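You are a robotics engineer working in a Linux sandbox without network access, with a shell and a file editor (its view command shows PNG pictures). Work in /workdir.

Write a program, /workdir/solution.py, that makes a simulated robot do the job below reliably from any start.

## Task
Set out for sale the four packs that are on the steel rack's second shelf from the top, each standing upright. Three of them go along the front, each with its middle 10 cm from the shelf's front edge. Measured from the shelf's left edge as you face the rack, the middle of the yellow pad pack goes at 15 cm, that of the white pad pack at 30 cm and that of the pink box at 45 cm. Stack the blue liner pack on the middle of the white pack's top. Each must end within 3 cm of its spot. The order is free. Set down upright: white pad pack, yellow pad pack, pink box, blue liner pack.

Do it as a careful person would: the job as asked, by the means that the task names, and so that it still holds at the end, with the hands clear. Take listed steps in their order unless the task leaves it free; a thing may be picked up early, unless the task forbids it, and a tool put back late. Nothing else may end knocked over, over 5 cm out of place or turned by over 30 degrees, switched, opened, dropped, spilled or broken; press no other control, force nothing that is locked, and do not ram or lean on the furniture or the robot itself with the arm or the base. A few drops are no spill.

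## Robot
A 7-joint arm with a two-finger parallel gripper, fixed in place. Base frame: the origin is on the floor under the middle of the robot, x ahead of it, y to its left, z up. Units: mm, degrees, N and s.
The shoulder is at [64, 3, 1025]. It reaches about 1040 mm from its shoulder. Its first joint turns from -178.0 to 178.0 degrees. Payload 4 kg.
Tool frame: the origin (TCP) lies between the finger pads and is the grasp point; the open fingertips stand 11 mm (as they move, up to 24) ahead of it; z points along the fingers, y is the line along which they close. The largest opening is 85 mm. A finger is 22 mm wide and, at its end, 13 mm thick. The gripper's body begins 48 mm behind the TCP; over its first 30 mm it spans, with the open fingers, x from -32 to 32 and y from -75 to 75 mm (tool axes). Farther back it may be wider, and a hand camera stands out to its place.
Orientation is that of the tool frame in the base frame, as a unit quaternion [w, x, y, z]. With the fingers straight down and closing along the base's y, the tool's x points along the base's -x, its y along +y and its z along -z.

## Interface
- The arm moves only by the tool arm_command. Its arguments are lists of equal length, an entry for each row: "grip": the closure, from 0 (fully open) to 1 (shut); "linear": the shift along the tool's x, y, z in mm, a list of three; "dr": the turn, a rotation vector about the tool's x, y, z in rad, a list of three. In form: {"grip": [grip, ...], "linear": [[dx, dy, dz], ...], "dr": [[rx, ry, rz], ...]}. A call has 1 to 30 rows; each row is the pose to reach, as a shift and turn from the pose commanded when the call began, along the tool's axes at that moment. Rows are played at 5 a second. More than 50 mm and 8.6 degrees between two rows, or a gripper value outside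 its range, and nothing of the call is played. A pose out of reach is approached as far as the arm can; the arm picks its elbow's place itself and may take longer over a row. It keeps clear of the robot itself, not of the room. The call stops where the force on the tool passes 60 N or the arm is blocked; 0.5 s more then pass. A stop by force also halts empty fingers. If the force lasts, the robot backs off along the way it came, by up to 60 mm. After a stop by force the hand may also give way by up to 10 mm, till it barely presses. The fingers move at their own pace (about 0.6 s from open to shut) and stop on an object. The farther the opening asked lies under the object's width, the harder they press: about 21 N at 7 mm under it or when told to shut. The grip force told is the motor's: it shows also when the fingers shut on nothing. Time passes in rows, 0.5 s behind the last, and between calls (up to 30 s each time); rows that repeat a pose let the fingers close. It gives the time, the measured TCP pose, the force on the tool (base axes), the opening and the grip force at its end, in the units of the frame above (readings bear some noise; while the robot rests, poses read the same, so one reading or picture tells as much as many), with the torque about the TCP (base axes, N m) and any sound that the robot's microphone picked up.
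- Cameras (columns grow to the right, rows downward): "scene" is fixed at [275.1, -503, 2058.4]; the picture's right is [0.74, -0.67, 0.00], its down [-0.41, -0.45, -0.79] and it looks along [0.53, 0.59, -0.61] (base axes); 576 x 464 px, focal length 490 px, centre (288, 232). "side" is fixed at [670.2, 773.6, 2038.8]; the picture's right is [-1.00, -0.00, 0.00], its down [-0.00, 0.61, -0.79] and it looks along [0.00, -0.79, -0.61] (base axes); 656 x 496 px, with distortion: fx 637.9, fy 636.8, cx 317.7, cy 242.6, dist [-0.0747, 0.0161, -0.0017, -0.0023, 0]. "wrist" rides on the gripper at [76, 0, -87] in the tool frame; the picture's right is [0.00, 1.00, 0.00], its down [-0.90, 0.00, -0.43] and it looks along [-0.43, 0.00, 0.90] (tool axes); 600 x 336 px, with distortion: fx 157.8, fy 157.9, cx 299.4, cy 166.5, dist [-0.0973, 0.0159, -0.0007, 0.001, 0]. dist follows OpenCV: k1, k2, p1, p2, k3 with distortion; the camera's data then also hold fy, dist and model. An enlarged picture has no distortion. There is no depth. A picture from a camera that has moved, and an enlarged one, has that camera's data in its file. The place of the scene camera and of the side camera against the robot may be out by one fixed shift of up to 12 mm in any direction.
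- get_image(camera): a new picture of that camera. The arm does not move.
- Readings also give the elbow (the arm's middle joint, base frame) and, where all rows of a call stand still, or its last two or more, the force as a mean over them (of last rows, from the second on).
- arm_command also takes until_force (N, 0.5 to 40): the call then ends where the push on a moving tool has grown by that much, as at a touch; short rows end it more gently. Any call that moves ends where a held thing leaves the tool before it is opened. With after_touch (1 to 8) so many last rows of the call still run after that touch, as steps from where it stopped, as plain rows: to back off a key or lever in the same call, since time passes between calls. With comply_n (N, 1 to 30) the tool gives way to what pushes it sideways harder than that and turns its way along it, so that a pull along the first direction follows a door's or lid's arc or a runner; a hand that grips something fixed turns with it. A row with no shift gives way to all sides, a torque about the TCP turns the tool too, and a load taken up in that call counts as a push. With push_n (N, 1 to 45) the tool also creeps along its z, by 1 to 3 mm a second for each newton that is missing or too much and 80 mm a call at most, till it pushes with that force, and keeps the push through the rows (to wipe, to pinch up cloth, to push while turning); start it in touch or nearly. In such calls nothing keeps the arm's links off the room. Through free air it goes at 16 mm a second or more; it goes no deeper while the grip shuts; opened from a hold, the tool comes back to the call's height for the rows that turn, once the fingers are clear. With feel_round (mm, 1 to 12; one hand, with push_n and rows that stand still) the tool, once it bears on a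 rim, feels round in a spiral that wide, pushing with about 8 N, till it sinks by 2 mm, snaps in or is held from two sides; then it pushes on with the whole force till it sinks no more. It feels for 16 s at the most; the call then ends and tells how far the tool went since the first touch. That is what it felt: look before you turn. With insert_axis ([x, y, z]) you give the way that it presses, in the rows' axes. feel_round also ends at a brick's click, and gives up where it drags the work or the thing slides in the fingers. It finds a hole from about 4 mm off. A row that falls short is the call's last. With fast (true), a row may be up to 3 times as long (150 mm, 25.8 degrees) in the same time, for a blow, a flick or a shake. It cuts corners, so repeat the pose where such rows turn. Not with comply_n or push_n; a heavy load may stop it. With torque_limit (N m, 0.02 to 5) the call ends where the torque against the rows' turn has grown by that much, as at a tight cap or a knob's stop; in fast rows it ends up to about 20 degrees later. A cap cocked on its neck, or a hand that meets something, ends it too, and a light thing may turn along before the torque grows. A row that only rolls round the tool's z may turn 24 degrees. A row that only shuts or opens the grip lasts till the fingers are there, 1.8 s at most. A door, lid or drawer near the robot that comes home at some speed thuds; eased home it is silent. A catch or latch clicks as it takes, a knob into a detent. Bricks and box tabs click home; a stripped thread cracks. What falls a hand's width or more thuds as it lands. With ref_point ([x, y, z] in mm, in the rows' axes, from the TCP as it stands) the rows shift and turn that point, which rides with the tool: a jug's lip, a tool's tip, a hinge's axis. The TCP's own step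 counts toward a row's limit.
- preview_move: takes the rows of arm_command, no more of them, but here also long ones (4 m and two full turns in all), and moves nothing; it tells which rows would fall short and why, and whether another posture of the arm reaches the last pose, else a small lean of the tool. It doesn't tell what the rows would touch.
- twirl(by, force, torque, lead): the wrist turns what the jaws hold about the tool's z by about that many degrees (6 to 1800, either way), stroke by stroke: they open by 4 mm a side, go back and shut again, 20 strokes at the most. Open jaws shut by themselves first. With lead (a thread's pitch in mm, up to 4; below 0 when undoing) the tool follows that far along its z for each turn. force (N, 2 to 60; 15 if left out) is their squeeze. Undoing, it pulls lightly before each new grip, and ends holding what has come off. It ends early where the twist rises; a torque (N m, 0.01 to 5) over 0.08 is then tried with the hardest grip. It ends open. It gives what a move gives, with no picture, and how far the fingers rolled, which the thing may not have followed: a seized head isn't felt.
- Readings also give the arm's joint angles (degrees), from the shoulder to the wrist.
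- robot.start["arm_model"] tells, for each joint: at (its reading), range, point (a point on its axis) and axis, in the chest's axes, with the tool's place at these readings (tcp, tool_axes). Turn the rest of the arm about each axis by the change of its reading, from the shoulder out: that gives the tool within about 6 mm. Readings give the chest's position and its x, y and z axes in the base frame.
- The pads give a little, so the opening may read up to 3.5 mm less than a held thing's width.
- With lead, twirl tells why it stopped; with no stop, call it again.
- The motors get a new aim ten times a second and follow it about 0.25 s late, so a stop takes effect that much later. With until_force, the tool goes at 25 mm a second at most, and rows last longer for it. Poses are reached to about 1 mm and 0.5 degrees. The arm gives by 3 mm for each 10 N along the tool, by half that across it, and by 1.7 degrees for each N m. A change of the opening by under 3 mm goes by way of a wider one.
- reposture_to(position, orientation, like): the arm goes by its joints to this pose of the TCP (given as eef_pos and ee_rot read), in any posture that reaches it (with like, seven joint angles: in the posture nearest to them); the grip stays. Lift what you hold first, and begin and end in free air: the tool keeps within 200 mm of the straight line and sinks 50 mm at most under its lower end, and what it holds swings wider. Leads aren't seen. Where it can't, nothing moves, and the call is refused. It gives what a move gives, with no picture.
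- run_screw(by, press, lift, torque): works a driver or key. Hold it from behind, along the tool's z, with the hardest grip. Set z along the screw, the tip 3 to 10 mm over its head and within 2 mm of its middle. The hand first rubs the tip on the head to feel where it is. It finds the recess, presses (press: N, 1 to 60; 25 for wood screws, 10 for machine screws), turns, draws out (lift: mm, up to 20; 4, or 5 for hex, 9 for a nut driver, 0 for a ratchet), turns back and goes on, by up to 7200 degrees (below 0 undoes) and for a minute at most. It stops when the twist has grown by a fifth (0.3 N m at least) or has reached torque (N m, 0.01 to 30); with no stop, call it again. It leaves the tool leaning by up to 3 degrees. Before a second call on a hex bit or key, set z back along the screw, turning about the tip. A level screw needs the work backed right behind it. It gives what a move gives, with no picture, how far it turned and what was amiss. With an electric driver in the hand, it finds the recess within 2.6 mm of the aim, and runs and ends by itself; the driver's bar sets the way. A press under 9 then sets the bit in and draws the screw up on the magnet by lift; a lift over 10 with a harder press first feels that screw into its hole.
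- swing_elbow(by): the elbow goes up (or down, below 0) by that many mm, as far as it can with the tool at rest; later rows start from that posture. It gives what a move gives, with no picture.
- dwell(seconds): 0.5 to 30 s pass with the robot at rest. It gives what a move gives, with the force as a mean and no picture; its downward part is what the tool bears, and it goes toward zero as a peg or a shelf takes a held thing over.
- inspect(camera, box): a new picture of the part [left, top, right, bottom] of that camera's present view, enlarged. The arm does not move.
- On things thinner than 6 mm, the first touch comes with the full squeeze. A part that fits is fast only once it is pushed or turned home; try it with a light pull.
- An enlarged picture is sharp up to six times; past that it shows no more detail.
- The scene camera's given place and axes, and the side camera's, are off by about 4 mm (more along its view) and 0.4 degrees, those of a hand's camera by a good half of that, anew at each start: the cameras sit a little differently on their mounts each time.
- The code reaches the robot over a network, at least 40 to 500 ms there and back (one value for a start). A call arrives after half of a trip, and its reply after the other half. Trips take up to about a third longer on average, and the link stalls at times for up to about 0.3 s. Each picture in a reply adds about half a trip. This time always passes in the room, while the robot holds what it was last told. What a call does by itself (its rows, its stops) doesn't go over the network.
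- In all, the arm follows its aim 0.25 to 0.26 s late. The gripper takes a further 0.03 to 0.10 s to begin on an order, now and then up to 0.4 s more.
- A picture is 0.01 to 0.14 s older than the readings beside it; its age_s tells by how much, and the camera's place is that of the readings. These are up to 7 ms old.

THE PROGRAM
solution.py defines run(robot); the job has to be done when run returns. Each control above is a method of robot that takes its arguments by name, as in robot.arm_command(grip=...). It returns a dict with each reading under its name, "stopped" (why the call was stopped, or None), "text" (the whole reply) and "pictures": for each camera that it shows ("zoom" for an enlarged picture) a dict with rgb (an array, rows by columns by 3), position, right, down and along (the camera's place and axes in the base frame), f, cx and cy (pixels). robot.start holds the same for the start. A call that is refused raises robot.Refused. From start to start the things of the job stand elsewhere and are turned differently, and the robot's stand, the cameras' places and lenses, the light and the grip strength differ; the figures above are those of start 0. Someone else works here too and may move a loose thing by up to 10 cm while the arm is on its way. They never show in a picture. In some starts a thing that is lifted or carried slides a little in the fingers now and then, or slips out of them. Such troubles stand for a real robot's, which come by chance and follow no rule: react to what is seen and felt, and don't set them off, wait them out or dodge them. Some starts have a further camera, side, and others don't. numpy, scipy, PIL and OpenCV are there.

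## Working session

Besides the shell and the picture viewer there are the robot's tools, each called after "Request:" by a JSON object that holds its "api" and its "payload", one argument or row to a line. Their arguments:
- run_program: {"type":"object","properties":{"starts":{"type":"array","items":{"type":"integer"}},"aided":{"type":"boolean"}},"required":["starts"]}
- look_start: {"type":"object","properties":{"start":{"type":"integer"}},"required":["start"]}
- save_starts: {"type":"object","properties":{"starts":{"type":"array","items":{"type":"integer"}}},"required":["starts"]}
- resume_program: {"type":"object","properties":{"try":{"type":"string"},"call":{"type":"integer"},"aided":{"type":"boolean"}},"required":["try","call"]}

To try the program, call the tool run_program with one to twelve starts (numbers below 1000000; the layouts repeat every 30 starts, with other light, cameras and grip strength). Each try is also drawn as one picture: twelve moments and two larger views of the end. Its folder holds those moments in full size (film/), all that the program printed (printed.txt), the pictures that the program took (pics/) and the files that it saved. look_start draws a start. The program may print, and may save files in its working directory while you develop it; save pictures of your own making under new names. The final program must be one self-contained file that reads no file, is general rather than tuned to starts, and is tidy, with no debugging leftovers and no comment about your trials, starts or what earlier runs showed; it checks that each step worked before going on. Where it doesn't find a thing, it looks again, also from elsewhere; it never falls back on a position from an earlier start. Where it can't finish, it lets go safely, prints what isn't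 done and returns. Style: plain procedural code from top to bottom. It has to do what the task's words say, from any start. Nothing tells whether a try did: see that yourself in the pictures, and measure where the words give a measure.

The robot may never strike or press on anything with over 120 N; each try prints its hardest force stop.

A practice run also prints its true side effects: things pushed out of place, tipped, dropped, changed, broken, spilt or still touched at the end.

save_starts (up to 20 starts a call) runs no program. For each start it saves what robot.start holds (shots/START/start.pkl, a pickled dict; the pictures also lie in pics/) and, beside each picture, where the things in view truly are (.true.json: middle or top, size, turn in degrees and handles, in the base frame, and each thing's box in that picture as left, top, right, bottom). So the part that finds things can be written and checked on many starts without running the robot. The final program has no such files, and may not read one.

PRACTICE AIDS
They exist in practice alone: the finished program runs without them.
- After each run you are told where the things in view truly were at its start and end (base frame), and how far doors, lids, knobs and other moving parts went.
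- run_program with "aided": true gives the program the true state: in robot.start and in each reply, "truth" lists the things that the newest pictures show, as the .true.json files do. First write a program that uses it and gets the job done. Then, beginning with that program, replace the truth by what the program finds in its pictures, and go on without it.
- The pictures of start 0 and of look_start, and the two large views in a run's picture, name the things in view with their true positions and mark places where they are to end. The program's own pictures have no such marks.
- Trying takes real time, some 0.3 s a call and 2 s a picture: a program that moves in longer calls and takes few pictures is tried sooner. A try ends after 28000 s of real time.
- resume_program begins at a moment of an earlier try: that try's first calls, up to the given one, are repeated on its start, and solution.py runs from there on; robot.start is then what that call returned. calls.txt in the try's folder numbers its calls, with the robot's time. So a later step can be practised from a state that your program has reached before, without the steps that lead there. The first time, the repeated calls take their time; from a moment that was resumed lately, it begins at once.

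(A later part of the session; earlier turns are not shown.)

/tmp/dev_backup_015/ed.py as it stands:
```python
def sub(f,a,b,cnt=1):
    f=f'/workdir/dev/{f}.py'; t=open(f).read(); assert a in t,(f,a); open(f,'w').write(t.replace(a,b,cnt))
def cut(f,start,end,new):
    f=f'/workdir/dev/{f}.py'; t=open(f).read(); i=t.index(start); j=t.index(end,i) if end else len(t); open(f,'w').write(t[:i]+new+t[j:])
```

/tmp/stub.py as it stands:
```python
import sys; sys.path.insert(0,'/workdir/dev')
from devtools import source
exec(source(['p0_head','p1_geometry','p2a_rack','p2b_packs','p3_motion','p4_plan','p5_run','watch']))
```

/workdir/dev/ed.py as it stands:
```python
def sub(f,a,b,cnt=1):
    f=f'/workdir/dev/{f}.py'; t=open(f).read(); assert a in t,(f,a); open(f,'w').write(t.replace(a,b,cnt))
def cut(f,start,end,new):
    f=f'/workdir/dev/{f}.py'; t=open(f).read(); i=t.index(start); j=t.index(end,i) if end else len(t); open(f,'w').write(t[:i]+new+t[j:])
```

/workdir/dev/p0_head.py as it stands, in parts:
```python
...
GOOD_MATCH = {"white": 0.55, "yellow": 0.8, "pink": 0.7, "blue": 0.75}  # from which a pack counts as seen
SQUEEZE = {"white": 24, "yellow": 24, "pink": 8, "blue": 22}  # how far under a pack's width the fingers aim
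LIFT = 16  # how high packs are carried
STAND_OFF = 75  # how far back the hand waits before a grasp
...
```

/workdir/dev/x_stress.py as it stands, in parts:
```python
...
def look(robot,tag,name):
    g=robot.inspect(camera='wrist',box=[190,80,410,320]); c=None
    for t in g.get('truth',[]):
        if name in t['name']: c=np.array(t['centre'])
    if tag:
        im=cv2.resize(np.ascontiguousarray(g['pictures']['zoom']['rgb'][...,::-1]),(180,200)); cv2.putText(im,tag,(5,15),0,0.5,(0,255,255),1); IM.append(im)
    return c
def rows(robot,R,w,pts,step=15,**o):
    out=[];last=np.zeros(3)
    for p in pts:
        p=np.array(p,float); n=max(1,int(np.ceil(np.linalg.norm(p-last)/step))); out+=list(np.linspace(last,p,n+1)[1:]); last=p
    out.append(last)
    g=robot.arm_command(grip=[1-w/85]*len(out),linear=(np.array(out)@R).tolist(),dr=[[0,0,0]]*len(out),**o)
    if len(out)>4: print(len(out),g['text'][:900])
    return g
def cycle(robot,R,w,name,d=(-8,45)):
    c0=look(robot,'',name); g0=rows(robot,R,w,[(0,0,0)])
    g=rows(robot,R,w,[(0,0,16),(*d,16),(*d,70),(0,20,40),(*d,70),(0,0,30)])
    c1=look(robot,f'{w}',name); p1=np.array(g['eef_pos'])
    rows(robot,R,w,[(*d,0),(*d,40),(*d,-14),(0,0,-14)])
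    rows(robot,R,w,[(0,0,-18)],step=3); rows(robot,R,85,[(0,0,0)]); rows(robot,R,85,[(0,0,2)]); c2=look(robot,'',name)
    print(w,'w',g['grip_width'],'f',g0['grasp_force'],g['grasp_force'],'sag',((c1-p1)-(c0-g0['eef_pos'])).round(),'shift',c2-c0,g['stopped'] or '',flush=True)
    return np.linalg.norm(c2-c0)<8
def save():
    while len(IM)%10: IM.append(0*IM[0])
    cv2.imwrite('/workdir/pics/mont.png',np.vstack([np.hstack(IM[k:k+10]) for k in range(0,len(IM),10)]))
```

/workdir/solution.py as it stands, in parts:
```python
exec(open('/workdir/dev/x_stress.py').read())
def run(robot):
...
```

Request:
{"api": "resume_program", "payload": {
  "try": "016_start20",
  "call": 68,
  "aided": true
}}

```text
start 20: the program ran to its end; ended at 155 s after 9 calls; force stops 0; side effects: blue liners was dropped, not set down; picture: runs/024_start20/film.png
truly, at the start (base frame, mm): white pad pack middle [739.0, -278.0, 1424.0], turned -45.0 degrees; third shelf's left panel top [639.0, -505.0, 1377.0], turned -135.0 degrees; yellow pad pack middle [471.0, -457.0, 1431.0], turned -45.0 degrees; pink tampon box middle [315.0, -575.0, 1427.0], turned -114.0 degrees; blue liner pack middle [530.0, -629.0, 1418.0], turned -65.0 degrees
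truly, at the end (base frame, mm): white pad pack middle [567.0, -359.0, 1424.0]; third shelf's left panel top [639.0, -505.0, 1377.0], turned -135.0 degrees; yellow pad pack middle [674.0, -251.0, 1430.0]; pink tampon box middle [315.0, -575.0, 1427.0], turned -114.0 degrees; blue liner pack middle [507.0, -523.0, 1417.0]; small green-edged price ticket middle [749.0, -726.0, 1380.0]
22 clock: 148.7
eef_pos: [513.6, -565.8, 1489.0]
ee_rot: [0.302, 0.694, -0.452, 0.472]
contact_force: [-0.5, 0.3, 0.7]
torque: [0.01, -0.01, 0.01]
grip_width: 48.2
grasp_force: 3.8
joint angles: [134.1, -38.3, 119.5, 2.3, 80.1, 75.2, -15.4]
elbow: [247.7, -172.6, 1356.9]
out of reach, approached as far as the arm can: row 10 (row 10: joint 4 at its end (1 is at the shoulder); short by 7.0 mm and 0.0 degrees)
joints allow a turn about the tool's z of: [160.0, -190.0]
chest position: [0.2, -0.0, 1024.8]
chest axes: [[1.0, 0.0, 0.0], [0.0, 1.0, 0.0], [0.0, 0.0, 1.0]]
16 clock: 150.9
eef_pos: [504.8, -518.7, 1518.7]
ee_rot: [0.304, 0.694, -0.449, 0.473]
contact_force: [0.6, -0.8, 0.3]
torque: [0.01, 0.04, -0.04]
grip_width: 48.2
grasp_force: 4.2
joint angles: [137.5, -34.4, 125.8, 2.6, 76.6, 78.9, -15.9]
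elbow: [243.1, -146.4, 1377.3]
out of reach, approached as far as the arm can: row 7 (row 7: joint 4 at its end (1 is at the shoulder); short by 9.0 mm and 0.0 degrees)
joints allow a turn about the tool's z of: [160.0, -190.0]
chest position: [0.1, -0.0, 1024.8]
chest axes: [[1.0, 0.0, 0.0], [0.0, 1.0, 0.0], [0.0, 0.0, 1.0]]
7 clock: 152.9
eef_pos: [504.2, -518.5, 1501.7]
ee_rot: [0.305, 0.693, -0.45, 0.474]
contact_force: [-0.1, 0.4, -1.0]
torque: [-0.02, 0.0, 0.02]
grip_width: 48.2
grasp_force: 4.2
joint angles: [123.7, -28.9, 122.6, 24.6, 71.1, 73.8, -28.2]
elbow: [183.0, -156.7, 1397.6]
joints allow a turn about the tool's z of: [150.0, -200.0]
chest position: [0.1, -0.0, 1024.8]
chest axes: [[1.0, 0.0, 0.0], [0.0, 1.0, 0.0], [0.0, 0.0, 1.0]]
47 w 48.2 f 4.6 3.8 sag [ 0. -0. -1.] shift [-23. 106.   0.]
```

```bash
cd /workdir; python - <<'E'
t=open('dev/x_stress.py').read()
t=t.replace("    if len(out)>4: print(len(out),g['text'][:900])","    if g['stopped'] or 'out of reach' in g['text']: print('   STOP',g['stopped'],'out of reach' in g['text'])")
t=t.replace("[(0,0,16),(*d,16),(*d,70),(0,20,40),(*d,70),(0,0,30)]","[(0,0,16),(*d,16),(*d,35),(10,25,16),(-20,25,16),(*d,30),(0,0,16)]")
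t=t.replace("[(*d,0),(*d,40),(*d,-14),(0,0,-14)]","[(*d,0),(*d,19),(10,25,0),(-20,25,0),(*d,14),(0,0,0)]")
open('dev/x_stress.py','w').write(t)
E
```

```text
(no output)
```

Request:
{"api": "resume_program", "payload": {
  "try": "016_start20",
  "call": 68,
  "aided": true
}}

```text
start 20: the program ran to its end; ended at 447 s after 180 calls; force stops 0; side effects: none; picture: runs/025_start20/film.png
truly, at the start (base frame, mm): white pad pack middle [739.0, -278.0, 1424.0], turned -45.0 degrees; third shelf's left panel top [639.0, -505.0, 1377.0], turned -135.0 degrees; yellow pad pack middle [471.0, -457.0, 1431.0], turned -45.0 degrees; pink tampon box middle [315.0, -575.0, 1427.0], turned -114.0 degrees; blue liner pack middle [530.0, -629.0, 1418.0], turned -65.0 degrees
truly, at the end (base frame, mm): white pad pack middle [567.0, -359.0, 1424.0]; third shelf's left panel top [639.0, -505.0, 1377.0], turned -135.0 degrees; yellow pad pack middle [674.0, -251.0, 1430.0]; pink tampon box middle [315.0, -575.0, 1427.0], turned -114.0 degrees; blue liner pack middle [531.0, -635.0, 1418.0]; small green-edged price ticket middle [749.0, -726.0, 1380.0]; wide grey-edged price ticket middle [480.0, -997.0, 1380.0]
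47 w 48.2 f 4.6 3.8 sag [-0. -1. -0.] shift [-1.  0.  0.] 
45 w 46.8 f 4.8 4.1 sag [ 1. -1. -0.] shift [ 2. -2.  0.] 
43 w 44.3 f 5.2 4.2 sag [-0. -1. -1.] shift [ 0. -1.  0.] 
43 w 44.6 f 4.6 4.6 sag [-1. -1. -0.] shift [-1. -2.  0.] 
41 w 43.0 f 5.2 4.6 sag [-0. -1.  0.] shift [0. 0. 0.] 
41 w 43.1 f 4.9 4.7 sag [-0. -1.  1.] shift [-1. -1.  0.] 
39 w 40.9 f 5.2 4.5 sag [ 1. -1. -1.] shift [ 1. -1.  0.] 
39 w 40.2 f 4.9 5.0 sag [ 1. -1. -1.] shift [0. 0. 0.] 
37 w 38.4 f 5.0 4.6 sag [ 2. -1. -1.] shift [ 1. -1.  0.] 
37 w 39.0 f 4.7 4.9 sag [ 1. -1. -1.] shift [-1.  1.  0.] 
35 w 37.2 f 5.6 4.7 sag [ 2. -1.  0.] shift [ 1. -2.  0.] 
35 w 36.2 f 6.0 5.4 sag [ 2. -1. -0.] shift [0. 0. 0.] 
35 w 36.9 f 5.2 5.2 sag [ 1. -1. -0.] shift [ 1. -1.  0.] 
33 w 34.7 f 6.9 6.3 sag [-0.  0. -1.] shift [-1.  3.  0.] 
33 w 35.4 f 6.8 5.4 sag [-1. -1. -4.] shift [-2.  5.  0.] 
31 w 34.1 f 8.1 7.5 sag [ 1. -1. -1.] shift [0. 0. 0.] 
31 w 33.4 f 7.8 8.7 sag [ 0. -1. -1.] shift [-2.  2.  0.] 
28 w 31.0 f 10.4 10.3 sag [ 2. -2. -1.] shift [ 1. -1.  0.] 
25 w 29.1 f 12.7 12.4 sag [ 2. -1. -0.] shift [ 3. -1.  0.] 
22 w 26.7 f 15.0 14.4 sag [ 1. -1.  1.] shift [ 0. -4.  1.]
```

View /workdir/pics/mont.png

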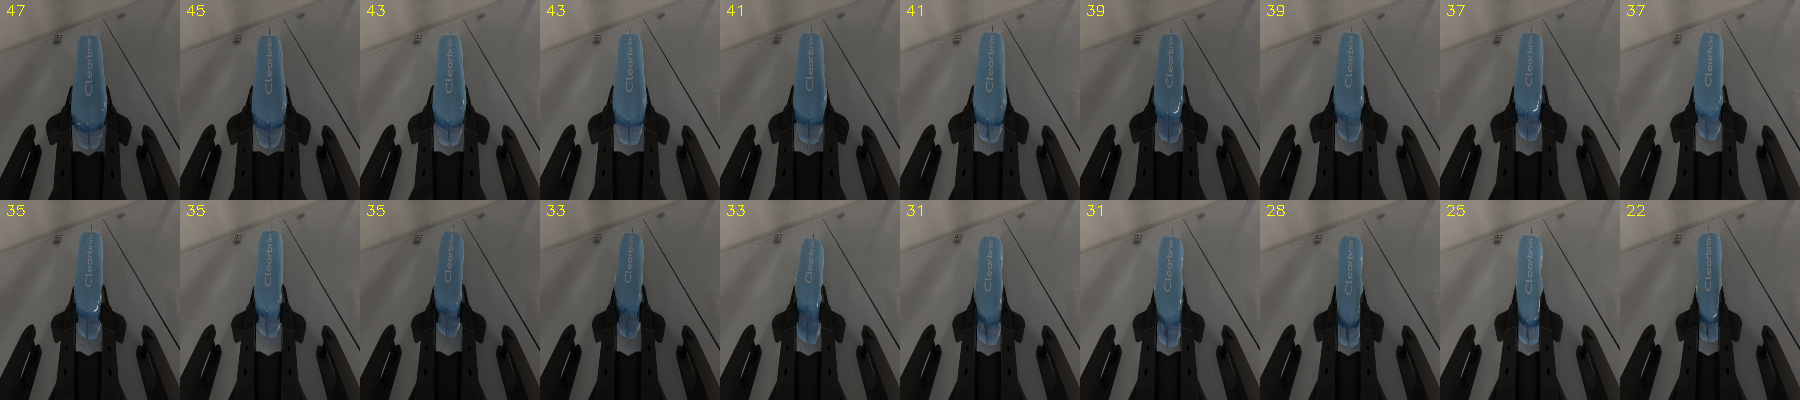

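```bash
cd /workdir; cat > solution.py <<'E'
exec(open('/workdir/dev/x_stress.py').read())
def run(robot):
    R0=Rotation.from_quat(np.roll(robot.start['ee_rot'],-1)); p0=np.array(robot.start['eef_pos'])
    R1=Rotation.from_quat(np.roll([0.213, 0.763, -0.321, 0.519],-1)); p1=np.array([550.8,-344.1,1538.3])
    side=p1+115*np.array([-0.707,-0.707,0])
    way=[(p0+[0,0,16],0),]+[(p0+[0,0,16]+k*(side-[0,0,95]-p0-[0,0,16]),k) for k in (0.2,0.4,0.6,0.8,1)]+[(side-[0,0,h],1) for h in (60,30,0)]+[(side+k*(p1-side),1) for k in (0.33,0.67,1)]
    look(robot,'69','blue'); p,R=p0,R0
    for q,k in way:
        Q=Rotation.from_rotvec(k*(R1*R0.inv()).as_rotvec())*R0
        n=3; lin=[(R.inv().apply(q-p)*(i+1)/n).tolist() for i in range(n)]; dr=[((R.inv()*Q).as_rotvec()*(i+1)/n).tolist() for i in range(n)]
        g=robot.arm_command(grip=[1-35/85]*n,linear=lin,dr=dr); p,R=q,Q
        c=look(robot,f'{g["clock"]}','blue'); print(g['clock'],g['eef_pos'],g['grip_width'],g['grasp_force'],g['contact_force'],R.inv().apply(c-g['eef_pos']).round(),g['stopped'])
    save()
E
sed -i 's/(180,200)/(240,260)/; s/len(IM)%10/len(IM)%7/; s/k:k+10/k:k+7/; s/len(IM),10)/len(IM),7)/' dev/x_stress.py
```

```text
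(no output)
```

Request:
{"api": "resume_program", "payload": {
  "try": "016_start20",
  "call": 69,
  "aided": true
}}

```text
start 20: the program ran to its end; ended at 162 s after 25 calls; force stops 0; side effects: blue liners is still touched; picture: runs/026_start20/film.png
truly, at the start (base frame, mm): white pad pack middle [739.0, -278.0, 1424.0], turned -45.0 degrees; third shelf's left panel top [639.0, -505.0, 1377.0], turned -135.0 degrees; yellow pad pack middle [471.0, -457.0, 1431.0], turned -45.0 degrees; pink tampon box middle [315.0, -575.0, 1427.0], turned -114.0 degrees; blue liner pack middle [530.0, -629.0, 1418.0], turned -65.0 degrees
truly, at the end (base frame, mm): white pad pack middle [567.0, -359.0, 1424.0]; yellow pad pack middle [674.0, -251.0, 1430.0]; pink tampon box middle [315.0, -575.0, 1427.0], turned -114.0 degrees; blue liner pack middle [567.0, -359.0, 1530.0]
147.2 [521.3, -611.0, 1440.9] 37.0 6.7 [0.9, 0.2, -0.6] [-1. -1. 24.] None
148.5 [509.2, -573.8, 1442.1] 37.0 7.0 [-1.2, -0.1, 0.0] [-0. -1. 23.] None
149.9 [499.8, -535.5, 1443.2] 37.0 7.0 [-0.9, -0.4, -0.3] [-0.  1. 23.] None
151.2 [489.9, -499.8, 1442.6] 37.0 6.6 [-0.2, 0.5, -0.4] [ 0.  1. 23.] None
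152.4 [480.8, -462.8, 1443.5] 36.9 6.6 [0.3, -0.8, -1.3] [-1. -0. 24.] None
153.7 [470.3, -426.2, 1443.1] 36.9 6.6 [-0.2, -0.1, -1.2] [-0.  1. 23.] None
155.0 [469.3, -426.2, 1476.3] 36.9 6.8 [-0.3, -0.3, -0.3] [-1.  1. 23.] None
156.2 [469.9, -426.8, 1506.7] 36.9 6.5 [-0.8, 0.6, -0.6] [-0.  0. 23.] None
157.5 [470.1, -427.2, 1538.1] 36.9 6.5 [0.1, -0.7, -0.1] [-0. -1. 24.] None
158.9 [496.5, -399.7, 1537.8] 36.9 6.5 [0.3, -0.7, -0.8] [-0. -0. 23.] None
160.2 [523.6, -370.9, 1537.6] 36.9 6.8 [-0.7, -0.1, -0.4] [ 0. -0. 23.] None
161.4 [551.7, -344.5, 1538.3] 36.9 6.4 [-0.1, -0.3, 0.6] [ 0. -1. 23.] None
```

View /workdir/pics/mont.png

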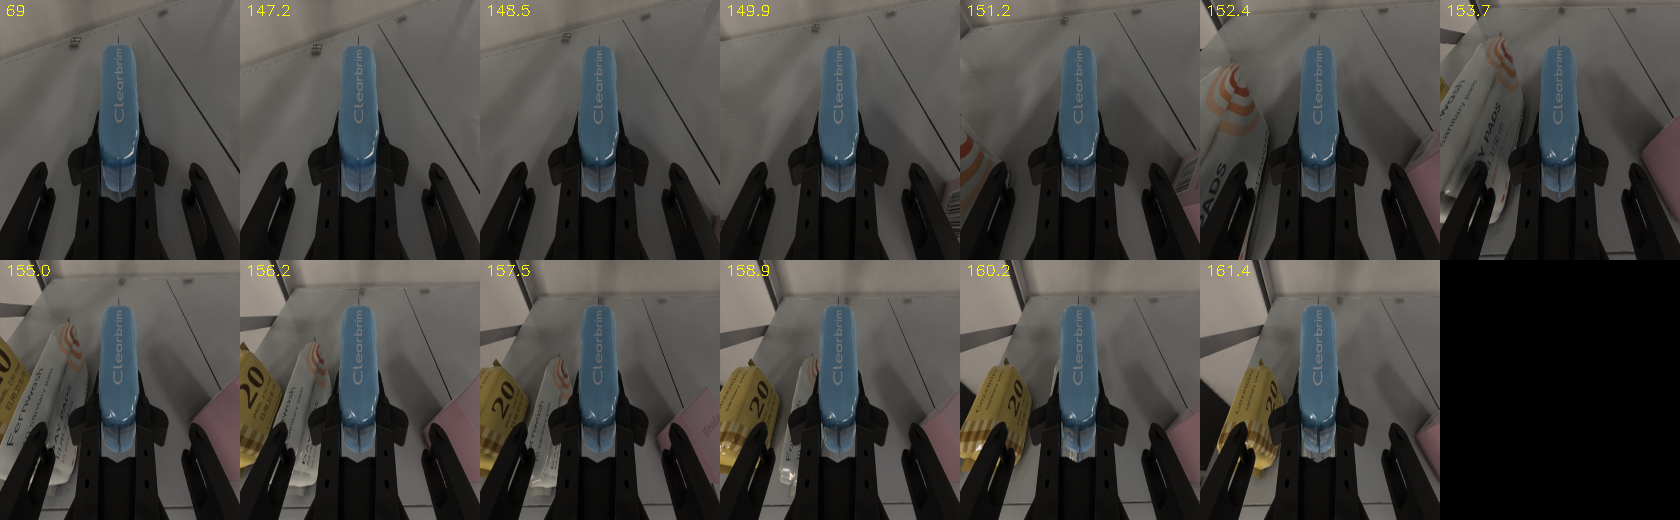

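```bash
cd /workdir; cat > solution.py <<'E'
exec(open('/workdir/dev/x_stress.py').read())
def run(robot):
    R0=Rotation.from_quat(np.roll(robot.start['ee_rot'],-1)); p0=np.array(robot.start['eef_pos'])
    R1=Rotation.from_quat(np.roll([0.213, 0.763, -0.321, 0.519],-1)); p1=np.array([550.8,-344.1,1538.3])
    side=p1+115*np.array([-0.707,-0.707,0])
    keys=[np.r_[p0,0],np.r_[p0+[0,0,16],0],np.r_[side-[0,0,95],1],np.r_[side,1],np.r_[p1,1]]
    def go(keys,w,p,R):
        rows=np.vstack([np.linspace(a,b,int(np.ceil(np.linalg.norm(b-a)/15))+1)[1:] for a,b in zip(keys,keys[1:])])[:30]
        Q=Rotation.from_rotvec(rows[:,3:]*(R1*R0.inv()).as_rotvec())*R0
        g=robot.arm_command(grip=[1-w/85]*len(rows),linear=R.inv().apply(rows[:,:3]-p).tolist(),dr=(R.inv()*Q).as_rotvec().tolist())
        c=look(robot,f'{g["clock"]}','blue'); print(len(rows),g['clock'],g['eef_pos'],g['grip_width'],g['grasp_force'],g['contact_force'],Q[-1].inv().apply(c-g['eef_pos']).round(),g['stopped'],g['joint angles'])
        return rows[-1,:3],Q[-1]
    p,R=p0,R0
    for k in range(3):
        p,R=go(keys,35,p,R); p,R=go(keys[:0:-1],35,p,R); keys[0]=keys[1]-[0,0,1,0]
    save()
E
```

```text
(no output)
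```

Request:
{"api": "resume_program", "payload": {
  "try": "016_start20",
  "call": 69,
  "aided": true
}}

```text
start 20: the program ran to its end; ended at 185 s after 12 calls; force stops 0; side effects: blue liners is still touched; picture: runs/027_start20/film.png
truly, at the start (base frame, mm): white pad pack middle [739.0, -278.0, 1424.0], turned -45.0 degrees; third shelf's left panel top [639.0, -505.0, 1377.0], turned -135.0 degrees; yellow pad pack middle [471.0, -457.0, 1431.0], turned -45.0 degrees; pink tampon box middle [315.0, -575.0, 1427.0], turned -114.0 degrees; blue liner pack middle [530.0, -629.0, 1418.0], turned -65.0 degrees
truly, at the end (base frame, mm): white pad pack middle [567.0, -359.0, 1424.0]; third shelf's left panel top [639.0, -505.0, 1377.0], turned -135.0 degrees; yellow pad pack middle [674.0, -251.0, 1430.0]; pink tampon box middle [315.0, -575.0, 1427.0], turned -114.0 degrees; blue liner pack middle [530.0, -628.0, 1431.0]; small green-edged price ticket middle [749.0, -726.0, 1380.0]; wide grey-edged price ticket middle [480.0, -997.0, 1380.0]
30 152.7 [551.2, -344.3, 1537.6] 37.5 8.5 [-0.5, -0.7, 0.3] [-1. -0. 24.] None [118.2, -19.7, 104.3, 35.0, 63.8, 76.0, -25.8]
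28 158.9 [522.1, -610.6, 1442.6] 37.0 6.5 [-0.3, 0.1, -0.5] [-1. -1. 24.] None [120.7, -38.4, 117.8, 21.0, 75.5, 67.3, -25.8]
29 165.4 [552.7, -344.6, 1539.4] 37.0 6.4 [-0.1, -1.0, -0.8] [-2. -1. 23.] None [119.3, -19.4, 106.9, 34.4, 62.2, 75.4, -25.4]
28 172.0 [521.6, -611.7, 1442.1] 37.0 6.8 [0.0, 0.6, -0.9] [-1.  0. 23.] None [121.4, -38.4, 120.0, 20.3, 73.9, 67.2, -25.4]
29 178.4 [553.2, -345.7, 1538.7] 37.0 6.3 [0.7, -0.2, 0.0] [-2. -0. 23.] None [120.1, -19.5, 108.3, 33.7, 61.3, 75.5, -24.9]
28 185.2 [521.6, -609.8, 1441.8] 37.0 6.3 [0.2, 0.2, -1.1] [-2. -0. 23.] None [120.5, -37.5, 121.9, 22.6, 72.2, 66.2, -26.8]
```

View /workdir/pics/mont.png

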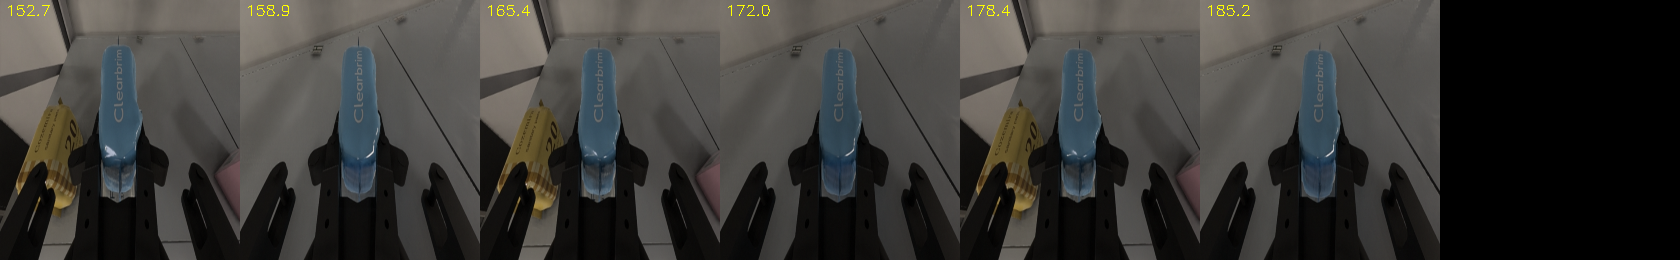

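```bash
cd /workdir; cat > dev/x_snag.py <<'E'
exec(open('/workdir/dev/x_stress.py').read())
def test(robot,cuts,w=35,step=15):
    R0=Rotation.from_quat(np.roll(robot.start['ee_rot'],-1)); p0=np.array(robot.start['eef_pos'])
    R1=Rotation.from_quat(np.roll([0.213, 0.763, -0.321, 0.519],-1)); p1=np.array([550.8,-344.1,1538.3])
    side=p1+115*np.array([-0.707,-0.707,0])
    keys=[np.r_[p0,0],np.r_[p0+[0,0,16],0],np.r_[side-[0,0,95],1],np.r_[side,1],np.r_[p1,1]]
    allrows=np.vstack([np.linspace(a,b,int(np.ceil(np.linalg.norm(b-a)/step))+1)[1:] for a,b in zip(keys,keys[1:])])
    p,R=p0,R0
    for rows in np.split(allrows,cuts):
        if not len(rows): continue
        Q=Rotation.from_rotvec(rows[:,3:]*(R1*R0.inv()).as_rotvec())*R0
        g=robot.arm_command(grip=[1-w/85]*len(rows),linear=R.inv().apply(rows[:,:3]-p).tolist(),dr=(R.inv()*Q).as_rotvec().tolist())
        c=look(robot,f'{g["clock"]}','blue'); print(len(rows),g['clock'],g['eef_pos'],g['grip_width'],g['grasp_force'],g['contact_force'],Q[-1].inv().apply(c-g['eef_pos']).round(),g['stopped'],g['joint angles'])
        p,R=rows[-1,:3],Q[-1]
    return R.as_matrix()
E
cat > solution.py <<'E'
exec(open('/workdir/dev/x_snag.py').read())
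def run(robot):
    R=test(robot,[8,15,22,30])
    for w in (45,55,62): rows(robot,R,w,[(0,0,-21 if w==45 else 0)],step=3); print(w,look(robot,f'open {w}','blue'))
    save()
E
```

```text
(no output)
```

Request:
{"api": "resume_program", "payload": {
  "try": "016_start20",
  "call": 69,
  "aided": true
}}

```text
start 20: the program ran to its end; ended at 162 s after 14 calls; force stops 0; side effects: blue liners is still touched; picture: runs/028_start20/film.png
truly, at the start (base frame, mm): white pad pack middle [739.0, -278.0, 1424.0], turned -45.0 degrees; third shelf's left panel top [639.0, -505.0, 1377.0], turned -135.0 degrees; yellow pad pack middle [471.0, -457.0, 1431.0], turned -45.0 degrees; pink tampon box middle [315.0, -575.0, 1427.0], turned -114.0 degrees; blue liner pack middle [530.0, -629.0, 1418.0], turned -65.0 degrees
truly, at the end (base frame, mm): white pad pack middle [568.0, -359.0, 1424.0]; yellow pad pack middle [674.0, -251.0, 1430.0]; pink tampon box middle [315.0, -575.0, 1427.0], turned -114.0 degrees; blue liner pack middle [563.0, -364.0, 1519.0]
8 148.1 [499.1, -525.9, 1442.4] 37.5 8.6 [-0.9, -1.0, 0.3] [-0.  1. 24.] None [94.7, -25.9, 103.1, 52.3, 64.4, 58.8, -33.9]
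7 150.2 [469.5, -427.1, 1442.4] 37.5 7.7 [-0.8, -0.6, -0.7] [-1.  0. 24.] None [60.5, -20.0, 73.4, 69.5, 50.3, 52.3, -28.7]
7 153.0 [469.4, -425.7, 1538.6] 37.1 7.4 [0.7, -0.1, -1.4] [-1.  0. 25.] None [89.6, -20.3, 90.3, 38.8, 51.5, 71.3, -15.7]
8 155.3 [552.6, -346.3, 1538.6] 37.6 8.3 [-0.4, -0.1, -0.9] [-1.  0. 24.] None [119.6, -20.3, 104.7, 33.6, 64.5, 76.5, -25.3]
45 [ 566. -361. 1509.]
55 [ 564. -361. 1514.]
62 [ 563. -364. 1519.]
```

View /workdir/pics/mont.png

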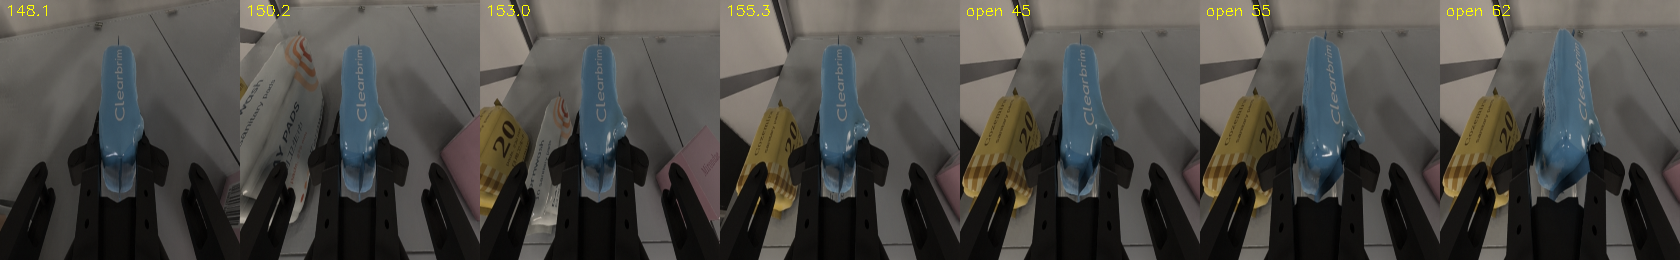

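```bash
cd /workdir; cat > dev/x_rate.py <<'E'
exec(open('/workdir/dev/x_stress.py').read())
def rate(robot,name,widths,n,seed=0,d=(-22,84),free=62):
    """repeat grasp/carry/release from the present grasp, re-centred by truth"""
    rng=np.random.default_rng(seed); R=Rotation.from_quat(np.roll(robot.start['ee_rot'],-1)).as_matrix()
    p=np.array(robot.start['eef_pos']); c=look(robot,'',name); off=p-c; home=c.copy(); z0=c[2]
    for k in range(n):
        w=widths[k%len(widths)]
        g0=robot.arm_command(grip=[1-w/85]*2,linear=[[0,0,0]]*2,dr=[[0,0,0]]*2)
        back=np.r_[(home-c)[:2],0]
        g=rows(robot,R,w,[(0,0,16),(*d,16),back+[0,0,16]]); rows(robot,R,w,[(0,0,-18)],step=4)
        g1=rows(robot,R,85,[(0,0,0)]); c2=look(robot,f'{k}:{w}' if k<len(widths) else '',name)
        e=c2-c-back; print(f'{w}:{g["grasp_force"]}:{e.round().astype(int).tolist()}'.replace(' ',''),end=' ',flush=True)
        if abs(c2[2]-z0)>2.5 or np.linalg.norm(e)>9: look(robot,f'BAD {k}:{w}',name); print('BAD'); break
        c=c2; rows(robot,R,85,[c+off+rng.uniform(-2.5,2.5,3)-g1['eef_pos']])
    save()
E
cat > solution.py <<'E'
exec(open('/workdir/dev/x_rate.py').read())
def run(robot): rate(robot,'blue',[35],40,d=(-15,55))
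E
```

```text
(no output)
```

Request:
{"api": "resume_program", "payload": {
  "try": "016_start20",
  "call": 68,
  "aided": true
}}

```text
start 20: the program ran to its end; ended at 202 s after 43 calls; force stops 0; side effects: blue liners is still touched; picture: runs/029_start20/film.png
truly, at the start (base frame, mm): white pad pack middle [739.0, -278.0, 1424.0], turned -45.0 degrees; third shelf's left panel top [639.0, -505.0, 1377.0], turned -135.0 degrees; yellow pad pack middle [471.0, -457.0, 1431.0], turned -45.0 degrees; pink tampon box middle [315.0, -575.0, 1427.0], turned -114.0 degrees; blue liner pack middle [530.0, -629.0, 1418.0], turned -65.0 degrees
truly, at the end (base frame, mm): white pad pack middle [567.0, -359.0, 1424.0]; third shelf's left panel top [639.0, -505.0, 1377.0], turned -135.0 degrees; yellow pad pack middle [674.0, -251.0, 1430.0]; pink tampon box middle [315.0, -575.0, 1427.0], turned -114.0 degrees; blue liner pack middle [512.0, -636.0, 1433.0]; small green-edged price ticket middle [749.0, -726.0, 1380.0]; wide grey-edged price ticket middle [480.0, -997.0, 1380.0]
35:6.3:[0,-1,0] 35:6.6:[0,-1,0] 35:5.9:[-1,-1,0] 35:5.7:[2,-3,0] 35:5.8:[4,0,0] 35:5.7:[3,-2,0] 35:5.6:[-22,-4,5] BAD
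```

```bash
cd /workdir; cat > solution.py <<'E'
exec(open('/workdir/dev/x_rate.py').read())
def run(robot): rate(robot,'blue',[45],80,d=(-15,55))
E
```

```text
(no output)
```

Request:
{"api": "resume_program", "payload": {
  "try": "016_start20",
  "call": 68,
  "aided": true
}}

```text
start 20: the program ran to its end; ended at 815 s after 481 calls; force stops 0; side effects: none; picture: runs/030_start20/film.png
truly, at the start (base frame, mm): white pad pack middle [739.0, -278.0, 1424.0], turned -45.0 degrees; third shelf's left panel top [639.0, -505.0, 1377.0], turned -135.0 degrees; yellow pad pack middle [471.0, -457.0, 1431.0], turned -45.0 degrees; pink tampon box middle [315.0, -575.0, 1427.0], turned -114.0 degrees; blue liner pack middle [530.0, -629.0, 1418.0], turned -65.0 degrees
truly, at the end (base frame, mm): white pad pack middle [567.0, -359.0, 1424.0]; third shelf's left panel top [639.0, -505.0, 1377.0], turned -135.0 degrees; yellow pad pack middle [674.0, -251.0, 1430.0]; pink tampon box middle [315.0, -575.0, 1427.0], turned -114.0 degrees; blue liner pack middle [526.0, -632.0, 1417.0]; small green-edged price ticket middle [749.0, -726.0, 1380.0]; wide grey-edged price ticket middle [480.0, -997.0, 1380.0]
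45:4.3:[-1,-1,0] 45:4.5:[1,-2,0] 45:4.5:[-2,0,0] 45:4.2:[0,-1,0] 45:4.7:[5,-1,0] 45:4.9:[1,0,0] 45:4.8:[-1,-1,0] 45:4.3:[0,0,0] 45:4.8:[-1,-1,0] 45:4.7:[0,-2,0] 45:4.0:[3,-1,0] 45:4.3:[0,-1,0] 45:4.0:[-1,0,0] 45:3.9:[0,-1,0] 45:4.2:[-2,-1,0] 45:4.9:[0,0,0] 45:4.5:[0,-1,0] 45:4.5:[-2,-1,0] 45:4.4:[-2,-2,0] 45:4.3:[-2,-2,0] 45:4.6:[-1,-3,0] 45:4.4:[-2,-2,0] 45:4.6:[-2,-1,0] 45:4.1:[-3,-2,0] 45:4.2:[-3,-3,0] 45:3.9:[-1,-1,0] 45:4.4:[-2,-2,0] 45:4.6:[1,0,0] 45:4.5:[-1,-1,0] 45:4.2:[-3,-3,0] 45:4.3:[-1,1,0] 45:4.4:[1,-1,0] 45:4.4:[-1,-1,0] 45:3.9:[-2,-1,0] 45:4.9:[-1,0,0] 45:4.3:[-2,2,0] 45:4.5:[-2,-2,0] 45:4.4:[-4,-2,0] 45:4.0:[-4,-3,0] 45:3.9:[-2,-3,0] 45:3.9:[-4,-2,0] 45:3.7:[-1,-3,0] 45:4.6:[-2,-1,0] 45:4.5:[-2,-2,0] 45:4.0:[-2,-4,0] 45:4.4:[-1,1,0] 45:4.1:[0,-1,0] 45:4.4:[0,-1,0] 45:4.6:[-1,0,0] 45:3.9:[-2,-2,0] 45:3.6:[-1,-3,0] 45:4.4:[-4,-2,0] 45:4.1:[-2,-3,0] 45:4.6:[0,-2,0] 45:4.0:[-3,-3,0] 45:4.4:[-1,-1,0] 45:3.9:[-2,-3,0] 45:4.8:[0,1,0] 45:4.6:[0,-1,0] 45:3.8:[1,-1,0] 45:4.4:[2,1,0] 45:5.3:[0,-1,0] 45:4.4:[-2,-1,0] 45:3.9:[-3,-1,0] 45:4.7:[-1,-1,0] 45:4.2:[-3,-2,0] 45:4.9:[0,-1,0] 45:4.2:[1,0,0] 45:3.9:[-3,-3,0] 45:3.9:[-1,-2,0] 45:4.0:[-3,-1,0] 45:4.9:[-4,-2,0] 45:4.7:[-1,-1,0] 45:4.3:[1,-3,0] 45:4.1:[0,0,0] 45:4.1:[-4,-3,0] 45:4.2:[-1,0,0] 45:4.4:[-2,1,0] 45:4.3:[-1,-1,0] 45:4.3:[-4,-3,0]
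```

```bash
cd /workdir; sed -n '20,30p' runs/016_start20/calls.txt; python - <<'E'
t=open('dev/x_rate.py').read()
t=t.replace("""g=rows(robot,R,w,[(0,0,16),(*d,16),back+[0,0,16]]); rows""","""g=rows(robot,R,w,[(0,0,16),(*d,16),back+[0,0,16]]); sag=(look(robot,'',name)-g['eef_pos']-c+g0['eef_pos'])[2] if sags else 0; rows""")
t=t.replace("free=62)","sags=True)")
t=t.replace("""print(f'{w}:{g["grasp_force"]}:{e.round().astype(int).tolist()}'.replace(' ',''),end=' ',flush=True)""","""print(f'{w}:{g["grasp_force"]}:{sag:.0f}:{np.linalg.norm(e):.0f}' if sags else f'{np.linalg.norm(e):.0f}',end=' ',flush=True)""")
open('dev/x_rate.py','w').write(t)
E
cat > solution.py <<'E'
exec(open('/workdir/dev/x_rate.py').read())
def run(robot): rate(robot,'white',[44,44,48,48,50,50,52,52,54,54,56,56,58,58,60,60,62,62],18,d=(-30,30))
E
```

```text
20 34.3 s inspect
21 37.8 s arm_command
22 37.9 s inspect
23 52.4 s arm_command
24 52.5 s inspect
25 55.9 s arm_command
26 56.0 s inspect
27 58.1 s arm_command
28 61.9 s arm_command
29 63.3 s arm_command
30 67.5 s arm_command
```

Request:
{"api": "resume_program", "payload": {
  "try": "016_start20",
  "call": 54,
  "aided": true
}}

```text
start 20: the program ran to its end; ended at 259 s after 127 calls; force stops 0; side effects: none; picture: runs/031_start20/film.png
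truly, at the start (base frame, mm): white pad pack middle [739.0, -278.0, 1424.0], turned -45.0 degrees; third shelf's left panel top [639.0, -505.0, 1377.0], turned -135.0 degrees; yellow pad pack middle [471.0, -457.0, 1431.0], turned -45.0 degrees; pink tampon box middle [315.0, -575.0, 1427.0], turned -114.0 degrees; blue liner pack middle [530.0, -629.0, 1418.0], turned -65.0 degrees
truly, at the end (base frame, mm): white pad pack middle [692.0, -497.0, 1424.0]; third shelf's left panel top [639.0, -505.0, 1377.0], turned -135.0 degrees; yellow pad pack middle [674.0, -251.0, 1430.0]; pink tampon box middle [315.0, -575.0, 1427.0], turned -114.0 degrees; blue liner pack middle [530.0, -629.0, 1418.0], turned -65.0 degrees; small green-edged price ticket middle [749.0, -726.0, 1380.0]
truly, parts that move: upper tea carton flap turns from 0 (shut) to 140 (open) degrees: 41.9 at the start, 41.9 to 41.9 on the way, 41.9 at the end
44:4.1:-1:1 44:4.6:-2:4 48:3.9:-2:2 48:4.2:-1:1 50:4.2:-1:2 50:4.4:-3:5 52:3.3:-2:4 52:3.4:-4:7 54:3.4:-2:7 54:3.5:-3:3 56:2.9:-4:2 56:3.0:-3:5 58:2.2:-3:3 58:2.1:-3:4 60:1.8:-5:5 60:1.0:-4:3 62:1.0:-7:2 62:0.2:-6:4
```

```bash
cd /workdir; cat > solution.py <<'E'
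exec(open('/workdir/dev/x_rate.py').read())
def run(robot): rate(robot,'yellow',[51,51,55,55,57,57,59,59,61,61,63,63,65,65,67,67,69,69],18,d=(20,40))
E
```

```text
(no output)
```

Request:
{"api": "resume_program", "payload": {
  "try": "016_start20",
  "call": 41,
  "aided": true
}}

```text
start 20: the program ran to its end; ended at 234 s after 127 calls; force stops 0; side effects: none; picture: runs/032_start20/film.png
truly, at the start (base frame, mm): white pad pack middle [739.0, -278.0, 1424.0], turned -45.0 degrees; third shelf's left panel top [639.0, -505.0, 1377.0], turned -135.0 degrees; yellow pad pack middle [471.0, -457.0, 1431.0], turned -45.0 degrees; pink tampon box middle [315.0, -575.0, 1427.0], turned -114.0 degrees; blue liner pack middle [530.0, -629.0, 1418.0], turned -65.0 degrees
truly, at the end (base frame, mm): white pad pack middle [694.0, -494.0, 1424.0]; third shelf's left panel top [639.0, -505.0, 1377.0], turned -135.0 degrees; yellow pad pack middle [471.0, -453.0, 1430.0]; pink tampon box middle [315.0, -575.0, 1427.0], turned -114.0 degrees; blue liner pack middle [530.0, -629.0, 1418.0], turned -65.0 degrees; small green-edged price ticket middle [749.0, -726.0, 1380.0]
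truly, parts that move: upper tea carton flap turns from 0 (shut) to 140 (open) degrees: 41.9 at the start, 41.9 to 41.9 on the way, 41.9 at the end
51:5.6:-2:4 51:6.2:-0:2 55:4.9:-2:2 55:4.4:-2:4 57:3.7:-2:8 57:5.5:-2:3 59:3.5:-2:4 59:3.9:-2:3 61:2.4:-1:4 61:3.4:-2:3 63:2.9:-4:4 63:4.1:-2:4 65:2.2:-2:3 65:1.7:-7:5 67:1.7:-4:4 67:2.0:-4:4 69:1.8:-3:3 69:1.8:-6:4
```

```bash
cd /workdir; cat > solution.py <<'E'
exec(open('/workdir/dev/x_rate.py').read())
def run(robot): rate(robot,'yellow',[58]*12+[51]*12+[46]*12+[41]*12+[36]*12,60,d=(20,40),sags=False)
E
```

```text
(no output)
```

Request:
{"api": "resume_program", "payload": {
  "try": "016_start20",
  "call": 41,
  "aided": true
}}

```text
start 20: the program ran to its end; ended at 374 s after 211 calls; force stops 0; side effects: none; picture: runs/033_start20/film.png
truly, at the start (base frame, mm): white pad pack middle [739.0, -278.0, 1424.0], turned -45.0 degrees; third shelf's left panel top [639.0, -505.0, 1377.0], turned -135.0 degrees; yellow pad pack middle [471.0, -457.0, 1431.0], turned -45.0 degrees; pink tampon box middle [315.0, -575.0, 1427.0], turned -114.0 degrees; blue liner pack middle [530.0, -629.0, 1418.0], turned -65.0 degrees
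truly, at the end (base frame, mm): white pad pack middle [694.0, -494.0, 1424.0]; third shelf's left panel top [639.0, -505.0, 1377.0], turned -135.0 degrees; yellow pad pack middle [480.0, -456.0, 1430.0]; pink tampon box middle [315.0, -575.0, 1427.0], turned -114.0 degrees; blue liner pack middle [530.0, -629.0, 1418.0], turned -65.0 degrees; small green-edged price ticket middle [749.0, -726.0, 1380.0]
2 1 1 3 5 2 2 2 2 2 6 4 3 6 6 2 5 4 5 3 5 2 3 6 4 5 5 7 7 7 6 7 8 5 9 BAD
```

```bash
cd /workdir; cat > solution.py <<'E'
exec(open('/workdir/dev/x_rate.py').read())
def run(robot): rate(robot,'white',[50]*12+[44]*12+[39]*12+[34]*12+[29]*12,60,d=(-30,30),sags=False)
E
```

```text
(no output)
```

Request:
{"api": "resume_program", "payload": {
  "try": "016_start20",
  "call": 54,
  "aided": true
}}

```text
start 20: the program ran to its end; ended at 595 s after 361 calls; force stops 0; side effects: none; picture: runs/034_start20/film.png
truly, at the start (base frame, mm): white pad pack middle [739.0, -278.0, 1424.0], turned -45.0 degrees; third shelf's left panel top [639.0, -505.0, 1377.0], turned -135.0 degrees; yellow pad pack middle [471.0, -457.0, 1431.0], turned -45.0 degrees; pink tampon box middle [315.0, -575.0, 1427.0], turned -114.0 degrees; blue liner pack middle [530.0, -629.0, 1418.0], turned -65.0 degrees
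truly, at the end (base frame, mm): white pad pack middle [694.0, -495.0, 1424.0]; third shelf's left panel top [639.0, -505.0, 1377.0], turned -135.0 degrees; yellow pad pack middle [674.0, -251.0, 1430.0]; pink tampon box middle [315.0, -575.0, 1427.0], turned -114.0 degrees; blue liner pack middle [530.0, -629.0, 1418.0], turned -65.0 degrees; small green-edged price ticket middle [749.0, -726.0, 1380.0]
2 5 6 5 4 6 5 9 8 4 3 6 3 1 2 1 0 2 1 5 2 3 1 2 1 1 1 3 2 2 4 2 2 3 2 1 4 6 1 3 2 2 1 2 1 3 0 4 1 1 2 5 1 3 6 4 2 1 4 1
```

```bash
cd /workdir; cp /tmp/stub.py solution.py; cd dev; python - <<'E'
from ed import *
sub('p0_head','''SQUEEZE = {"white": 24, "yellow": 24, "pink": 8, "blue": 22}  # how far under a pack's width the fingers aim
''','''# How far under a pack's width the fingers aim; the thin blue pack folds round a finger that sinks in deep.
SQUEEZE = {"white": 23, "yellow": 20, "pink": 8, "blue": 12}
''')
E
cd ..; awk '{printf "%s:%s%s ",$1,$2,substr($4,1,1)}' runs/016_start22/calls.txt; echo; awk '{printf "%s:%s%s ",$1,$2,substr($4,1,1)}' runs/016_start27/calls.txt
```

```text
1:0.2i 2:5.9r 3:8.9r 4:11.7r 5:14.5r 6:17.3r 7:19.2r 8:20.8a 9:21.2i 10:21.8i 11:24.5a 12:25.0i 13:25.6i 14:27.4i 15:31.4a 16:31.9i 17:36.5a 18:36.9i 19:42.2a 20:45.4r 21:45.8i 22:50.7a 23:51.1i 24:69.8a 25:72.8r 26:73.3i 27:77.4a 28:77.8i 29:81.7a 30:82.1i 31:94.5a 32:95.0i 33:99.7a 34:100.1i 35:103.5a 36:107.7a 37:109.4a 38:114.5a 39:116.8a 40:119.9a 41:121.6a 42:124.3a 43:124.8i 44:130.0a 45:130.3i 46:134.1a 47:134.5i 48:137.3a 49:141.4a 50:143.2a 51:148.7a 52:151.2a 53:154.1a 54:155.8a 55:159.1a 56:159.5i 57:164.7a 58:165.2i 59:170.2a 60:170.6i 61:177.6a 62:180.9r 63:181.4i 64:184.2a 65:184.7i 66:190.6a 67:193.7r 68:194.1i 69:198.0a 70:198.4i 71:209.1a 72:209.7i 73:215.6a 74:216.0i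 75:221.6a 76:224.8r 77:227.8r 78:228.2i 79:230.8a 80:231.2i 81:237.5a 82:240.4r 83:242.9r 84:245.4r 85:247.9r 86:250.1r 87:252.3r 88:252.8i 89:257.0a 90:257.4i 91:270.3a 92:270.8i 93:276.8a 94:277.2i 95:283.1a 96:286.0r 97:288.4r 98:290.8r 99:291.3i 100:294.0a 101:296.0r 102:296.4i 103:302.4a 104:304.9r 105:305.3i 106:309.5a 107:310.0i 108:321.4a 109:321.8i 110:327.1a 111:327.5i 112:334.7a 113:337.1r 114:339.1r 115:339.5i 116:342.3a 117:342.7i 118:348.5a 119:351.0r 120:351.4i 121:355.3a 122:355.7i 123:369.5a 124:369.9i 125:375.9a 126:376.4i 127:379.8a 128:384.0a 129:385.8a 130:392.5a 131:395.1a 132:398.2a 133:399.9a 134:402.6a 135:403.1i 136:407.3a 137:407.7i 138:411.6a 139:412.0i 140:414.7a 141:418.8a 142:420.6a 143:425.1a 144:427.4a 145:430.5a 146:432.2a 147:434.9a 148:435.4i 149:440.0a 150:442.4r 151:444.7r 152:445.1i 153:448.8a 154:449.2i 155:452.4a 156:456.6a 157:458.4a 158:464.0a 159:466.4a 160:470.1a 161:472.0a 162:474.7a 163:475.2i 164:480.4a 165:483.1r 166:485.9r 167:489.2r 168:489.6i 169:493.7a 170:494.1i 171:496.7a 172:500.8a 173:502.6a 174:506.3a 175:508.8a 176:511.1a 177:512.6a 178:515.3a 179:515.8i 180:520.8a 181:523.5r 182:529.9a 183:533.0r 184:535.9r 
1:0.1i 2:5.3r 3:7.3r 4:9.4r 5:11.6r 6:13.7r 7:15.9r 8:17.1a 9:17.2i 10:17.3i 11:19.3a 12:19.4i 13:19.5i 14:21.0i 15:25.0a 16:26.4r 17:27.9r 18:27.9i 19:32.3a 20:35.3r 21:35.4i 22:38.4a 23:38.4i 24:41.4a 25:41.5i 26:56.3a 27:58.3r 28:58.4i 29:62.7a 30:62.8i 31:67.1a 32:67.2i 33:80.2a 34:80.3i 35:83.5a 36:83.5i 37:85.8a 38:89.6a 39:91.0a 40:94.6a 41:96.7a 42:99.9a 43:101.3a 44:103.7a 45:103.7i 46:108.4a 47:108.5i 48:111.4a 49:111.5i 50:113.6a 51:117.4a 52:118.6a 53:124.6a 54:126.7a 55:128.9a 56:130.3a 57:132.7a 58:132.8i 59:137.9a 60:140.3r 61:140.3i 62:144.8a 63:144.9i 64:147.2a 65:151.0a 66:152.3a 67:159.7a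 68:161.4a 69:163.8a 70:166.6a 71:167.7a 72:170.1a 73:170.2i 74:175.6a 75:175.7i 76:179.0a 77:179.1i 78:181.6a 79:185.4a 80:187.3a 81:191.4a 82:193.4a 83:195.8a 84:197.2a 85:199.5a 86:199.6i 87:204.4a 88:206.7r 89:208.6r 90:208.8i 91:212.3a 92:212.4i 93:215.0a 94:218.7a 95:220.1a 96:226.7a 97:228.9a 98:232.2a 99:233.6a 100:236.0a 101:236.0i 102:240.8a 103:241.7r 104:241.8i 105:245.6a 106:245.7i 107:247.9a 108:251.7a 109:252.9a 110:258.1a 111:260.1a 112:261.8a 113:263.0a 114:265.4a 115:265.5i 116:269.9a 117:271.6r 118:273.4r 119:277.4a 
```

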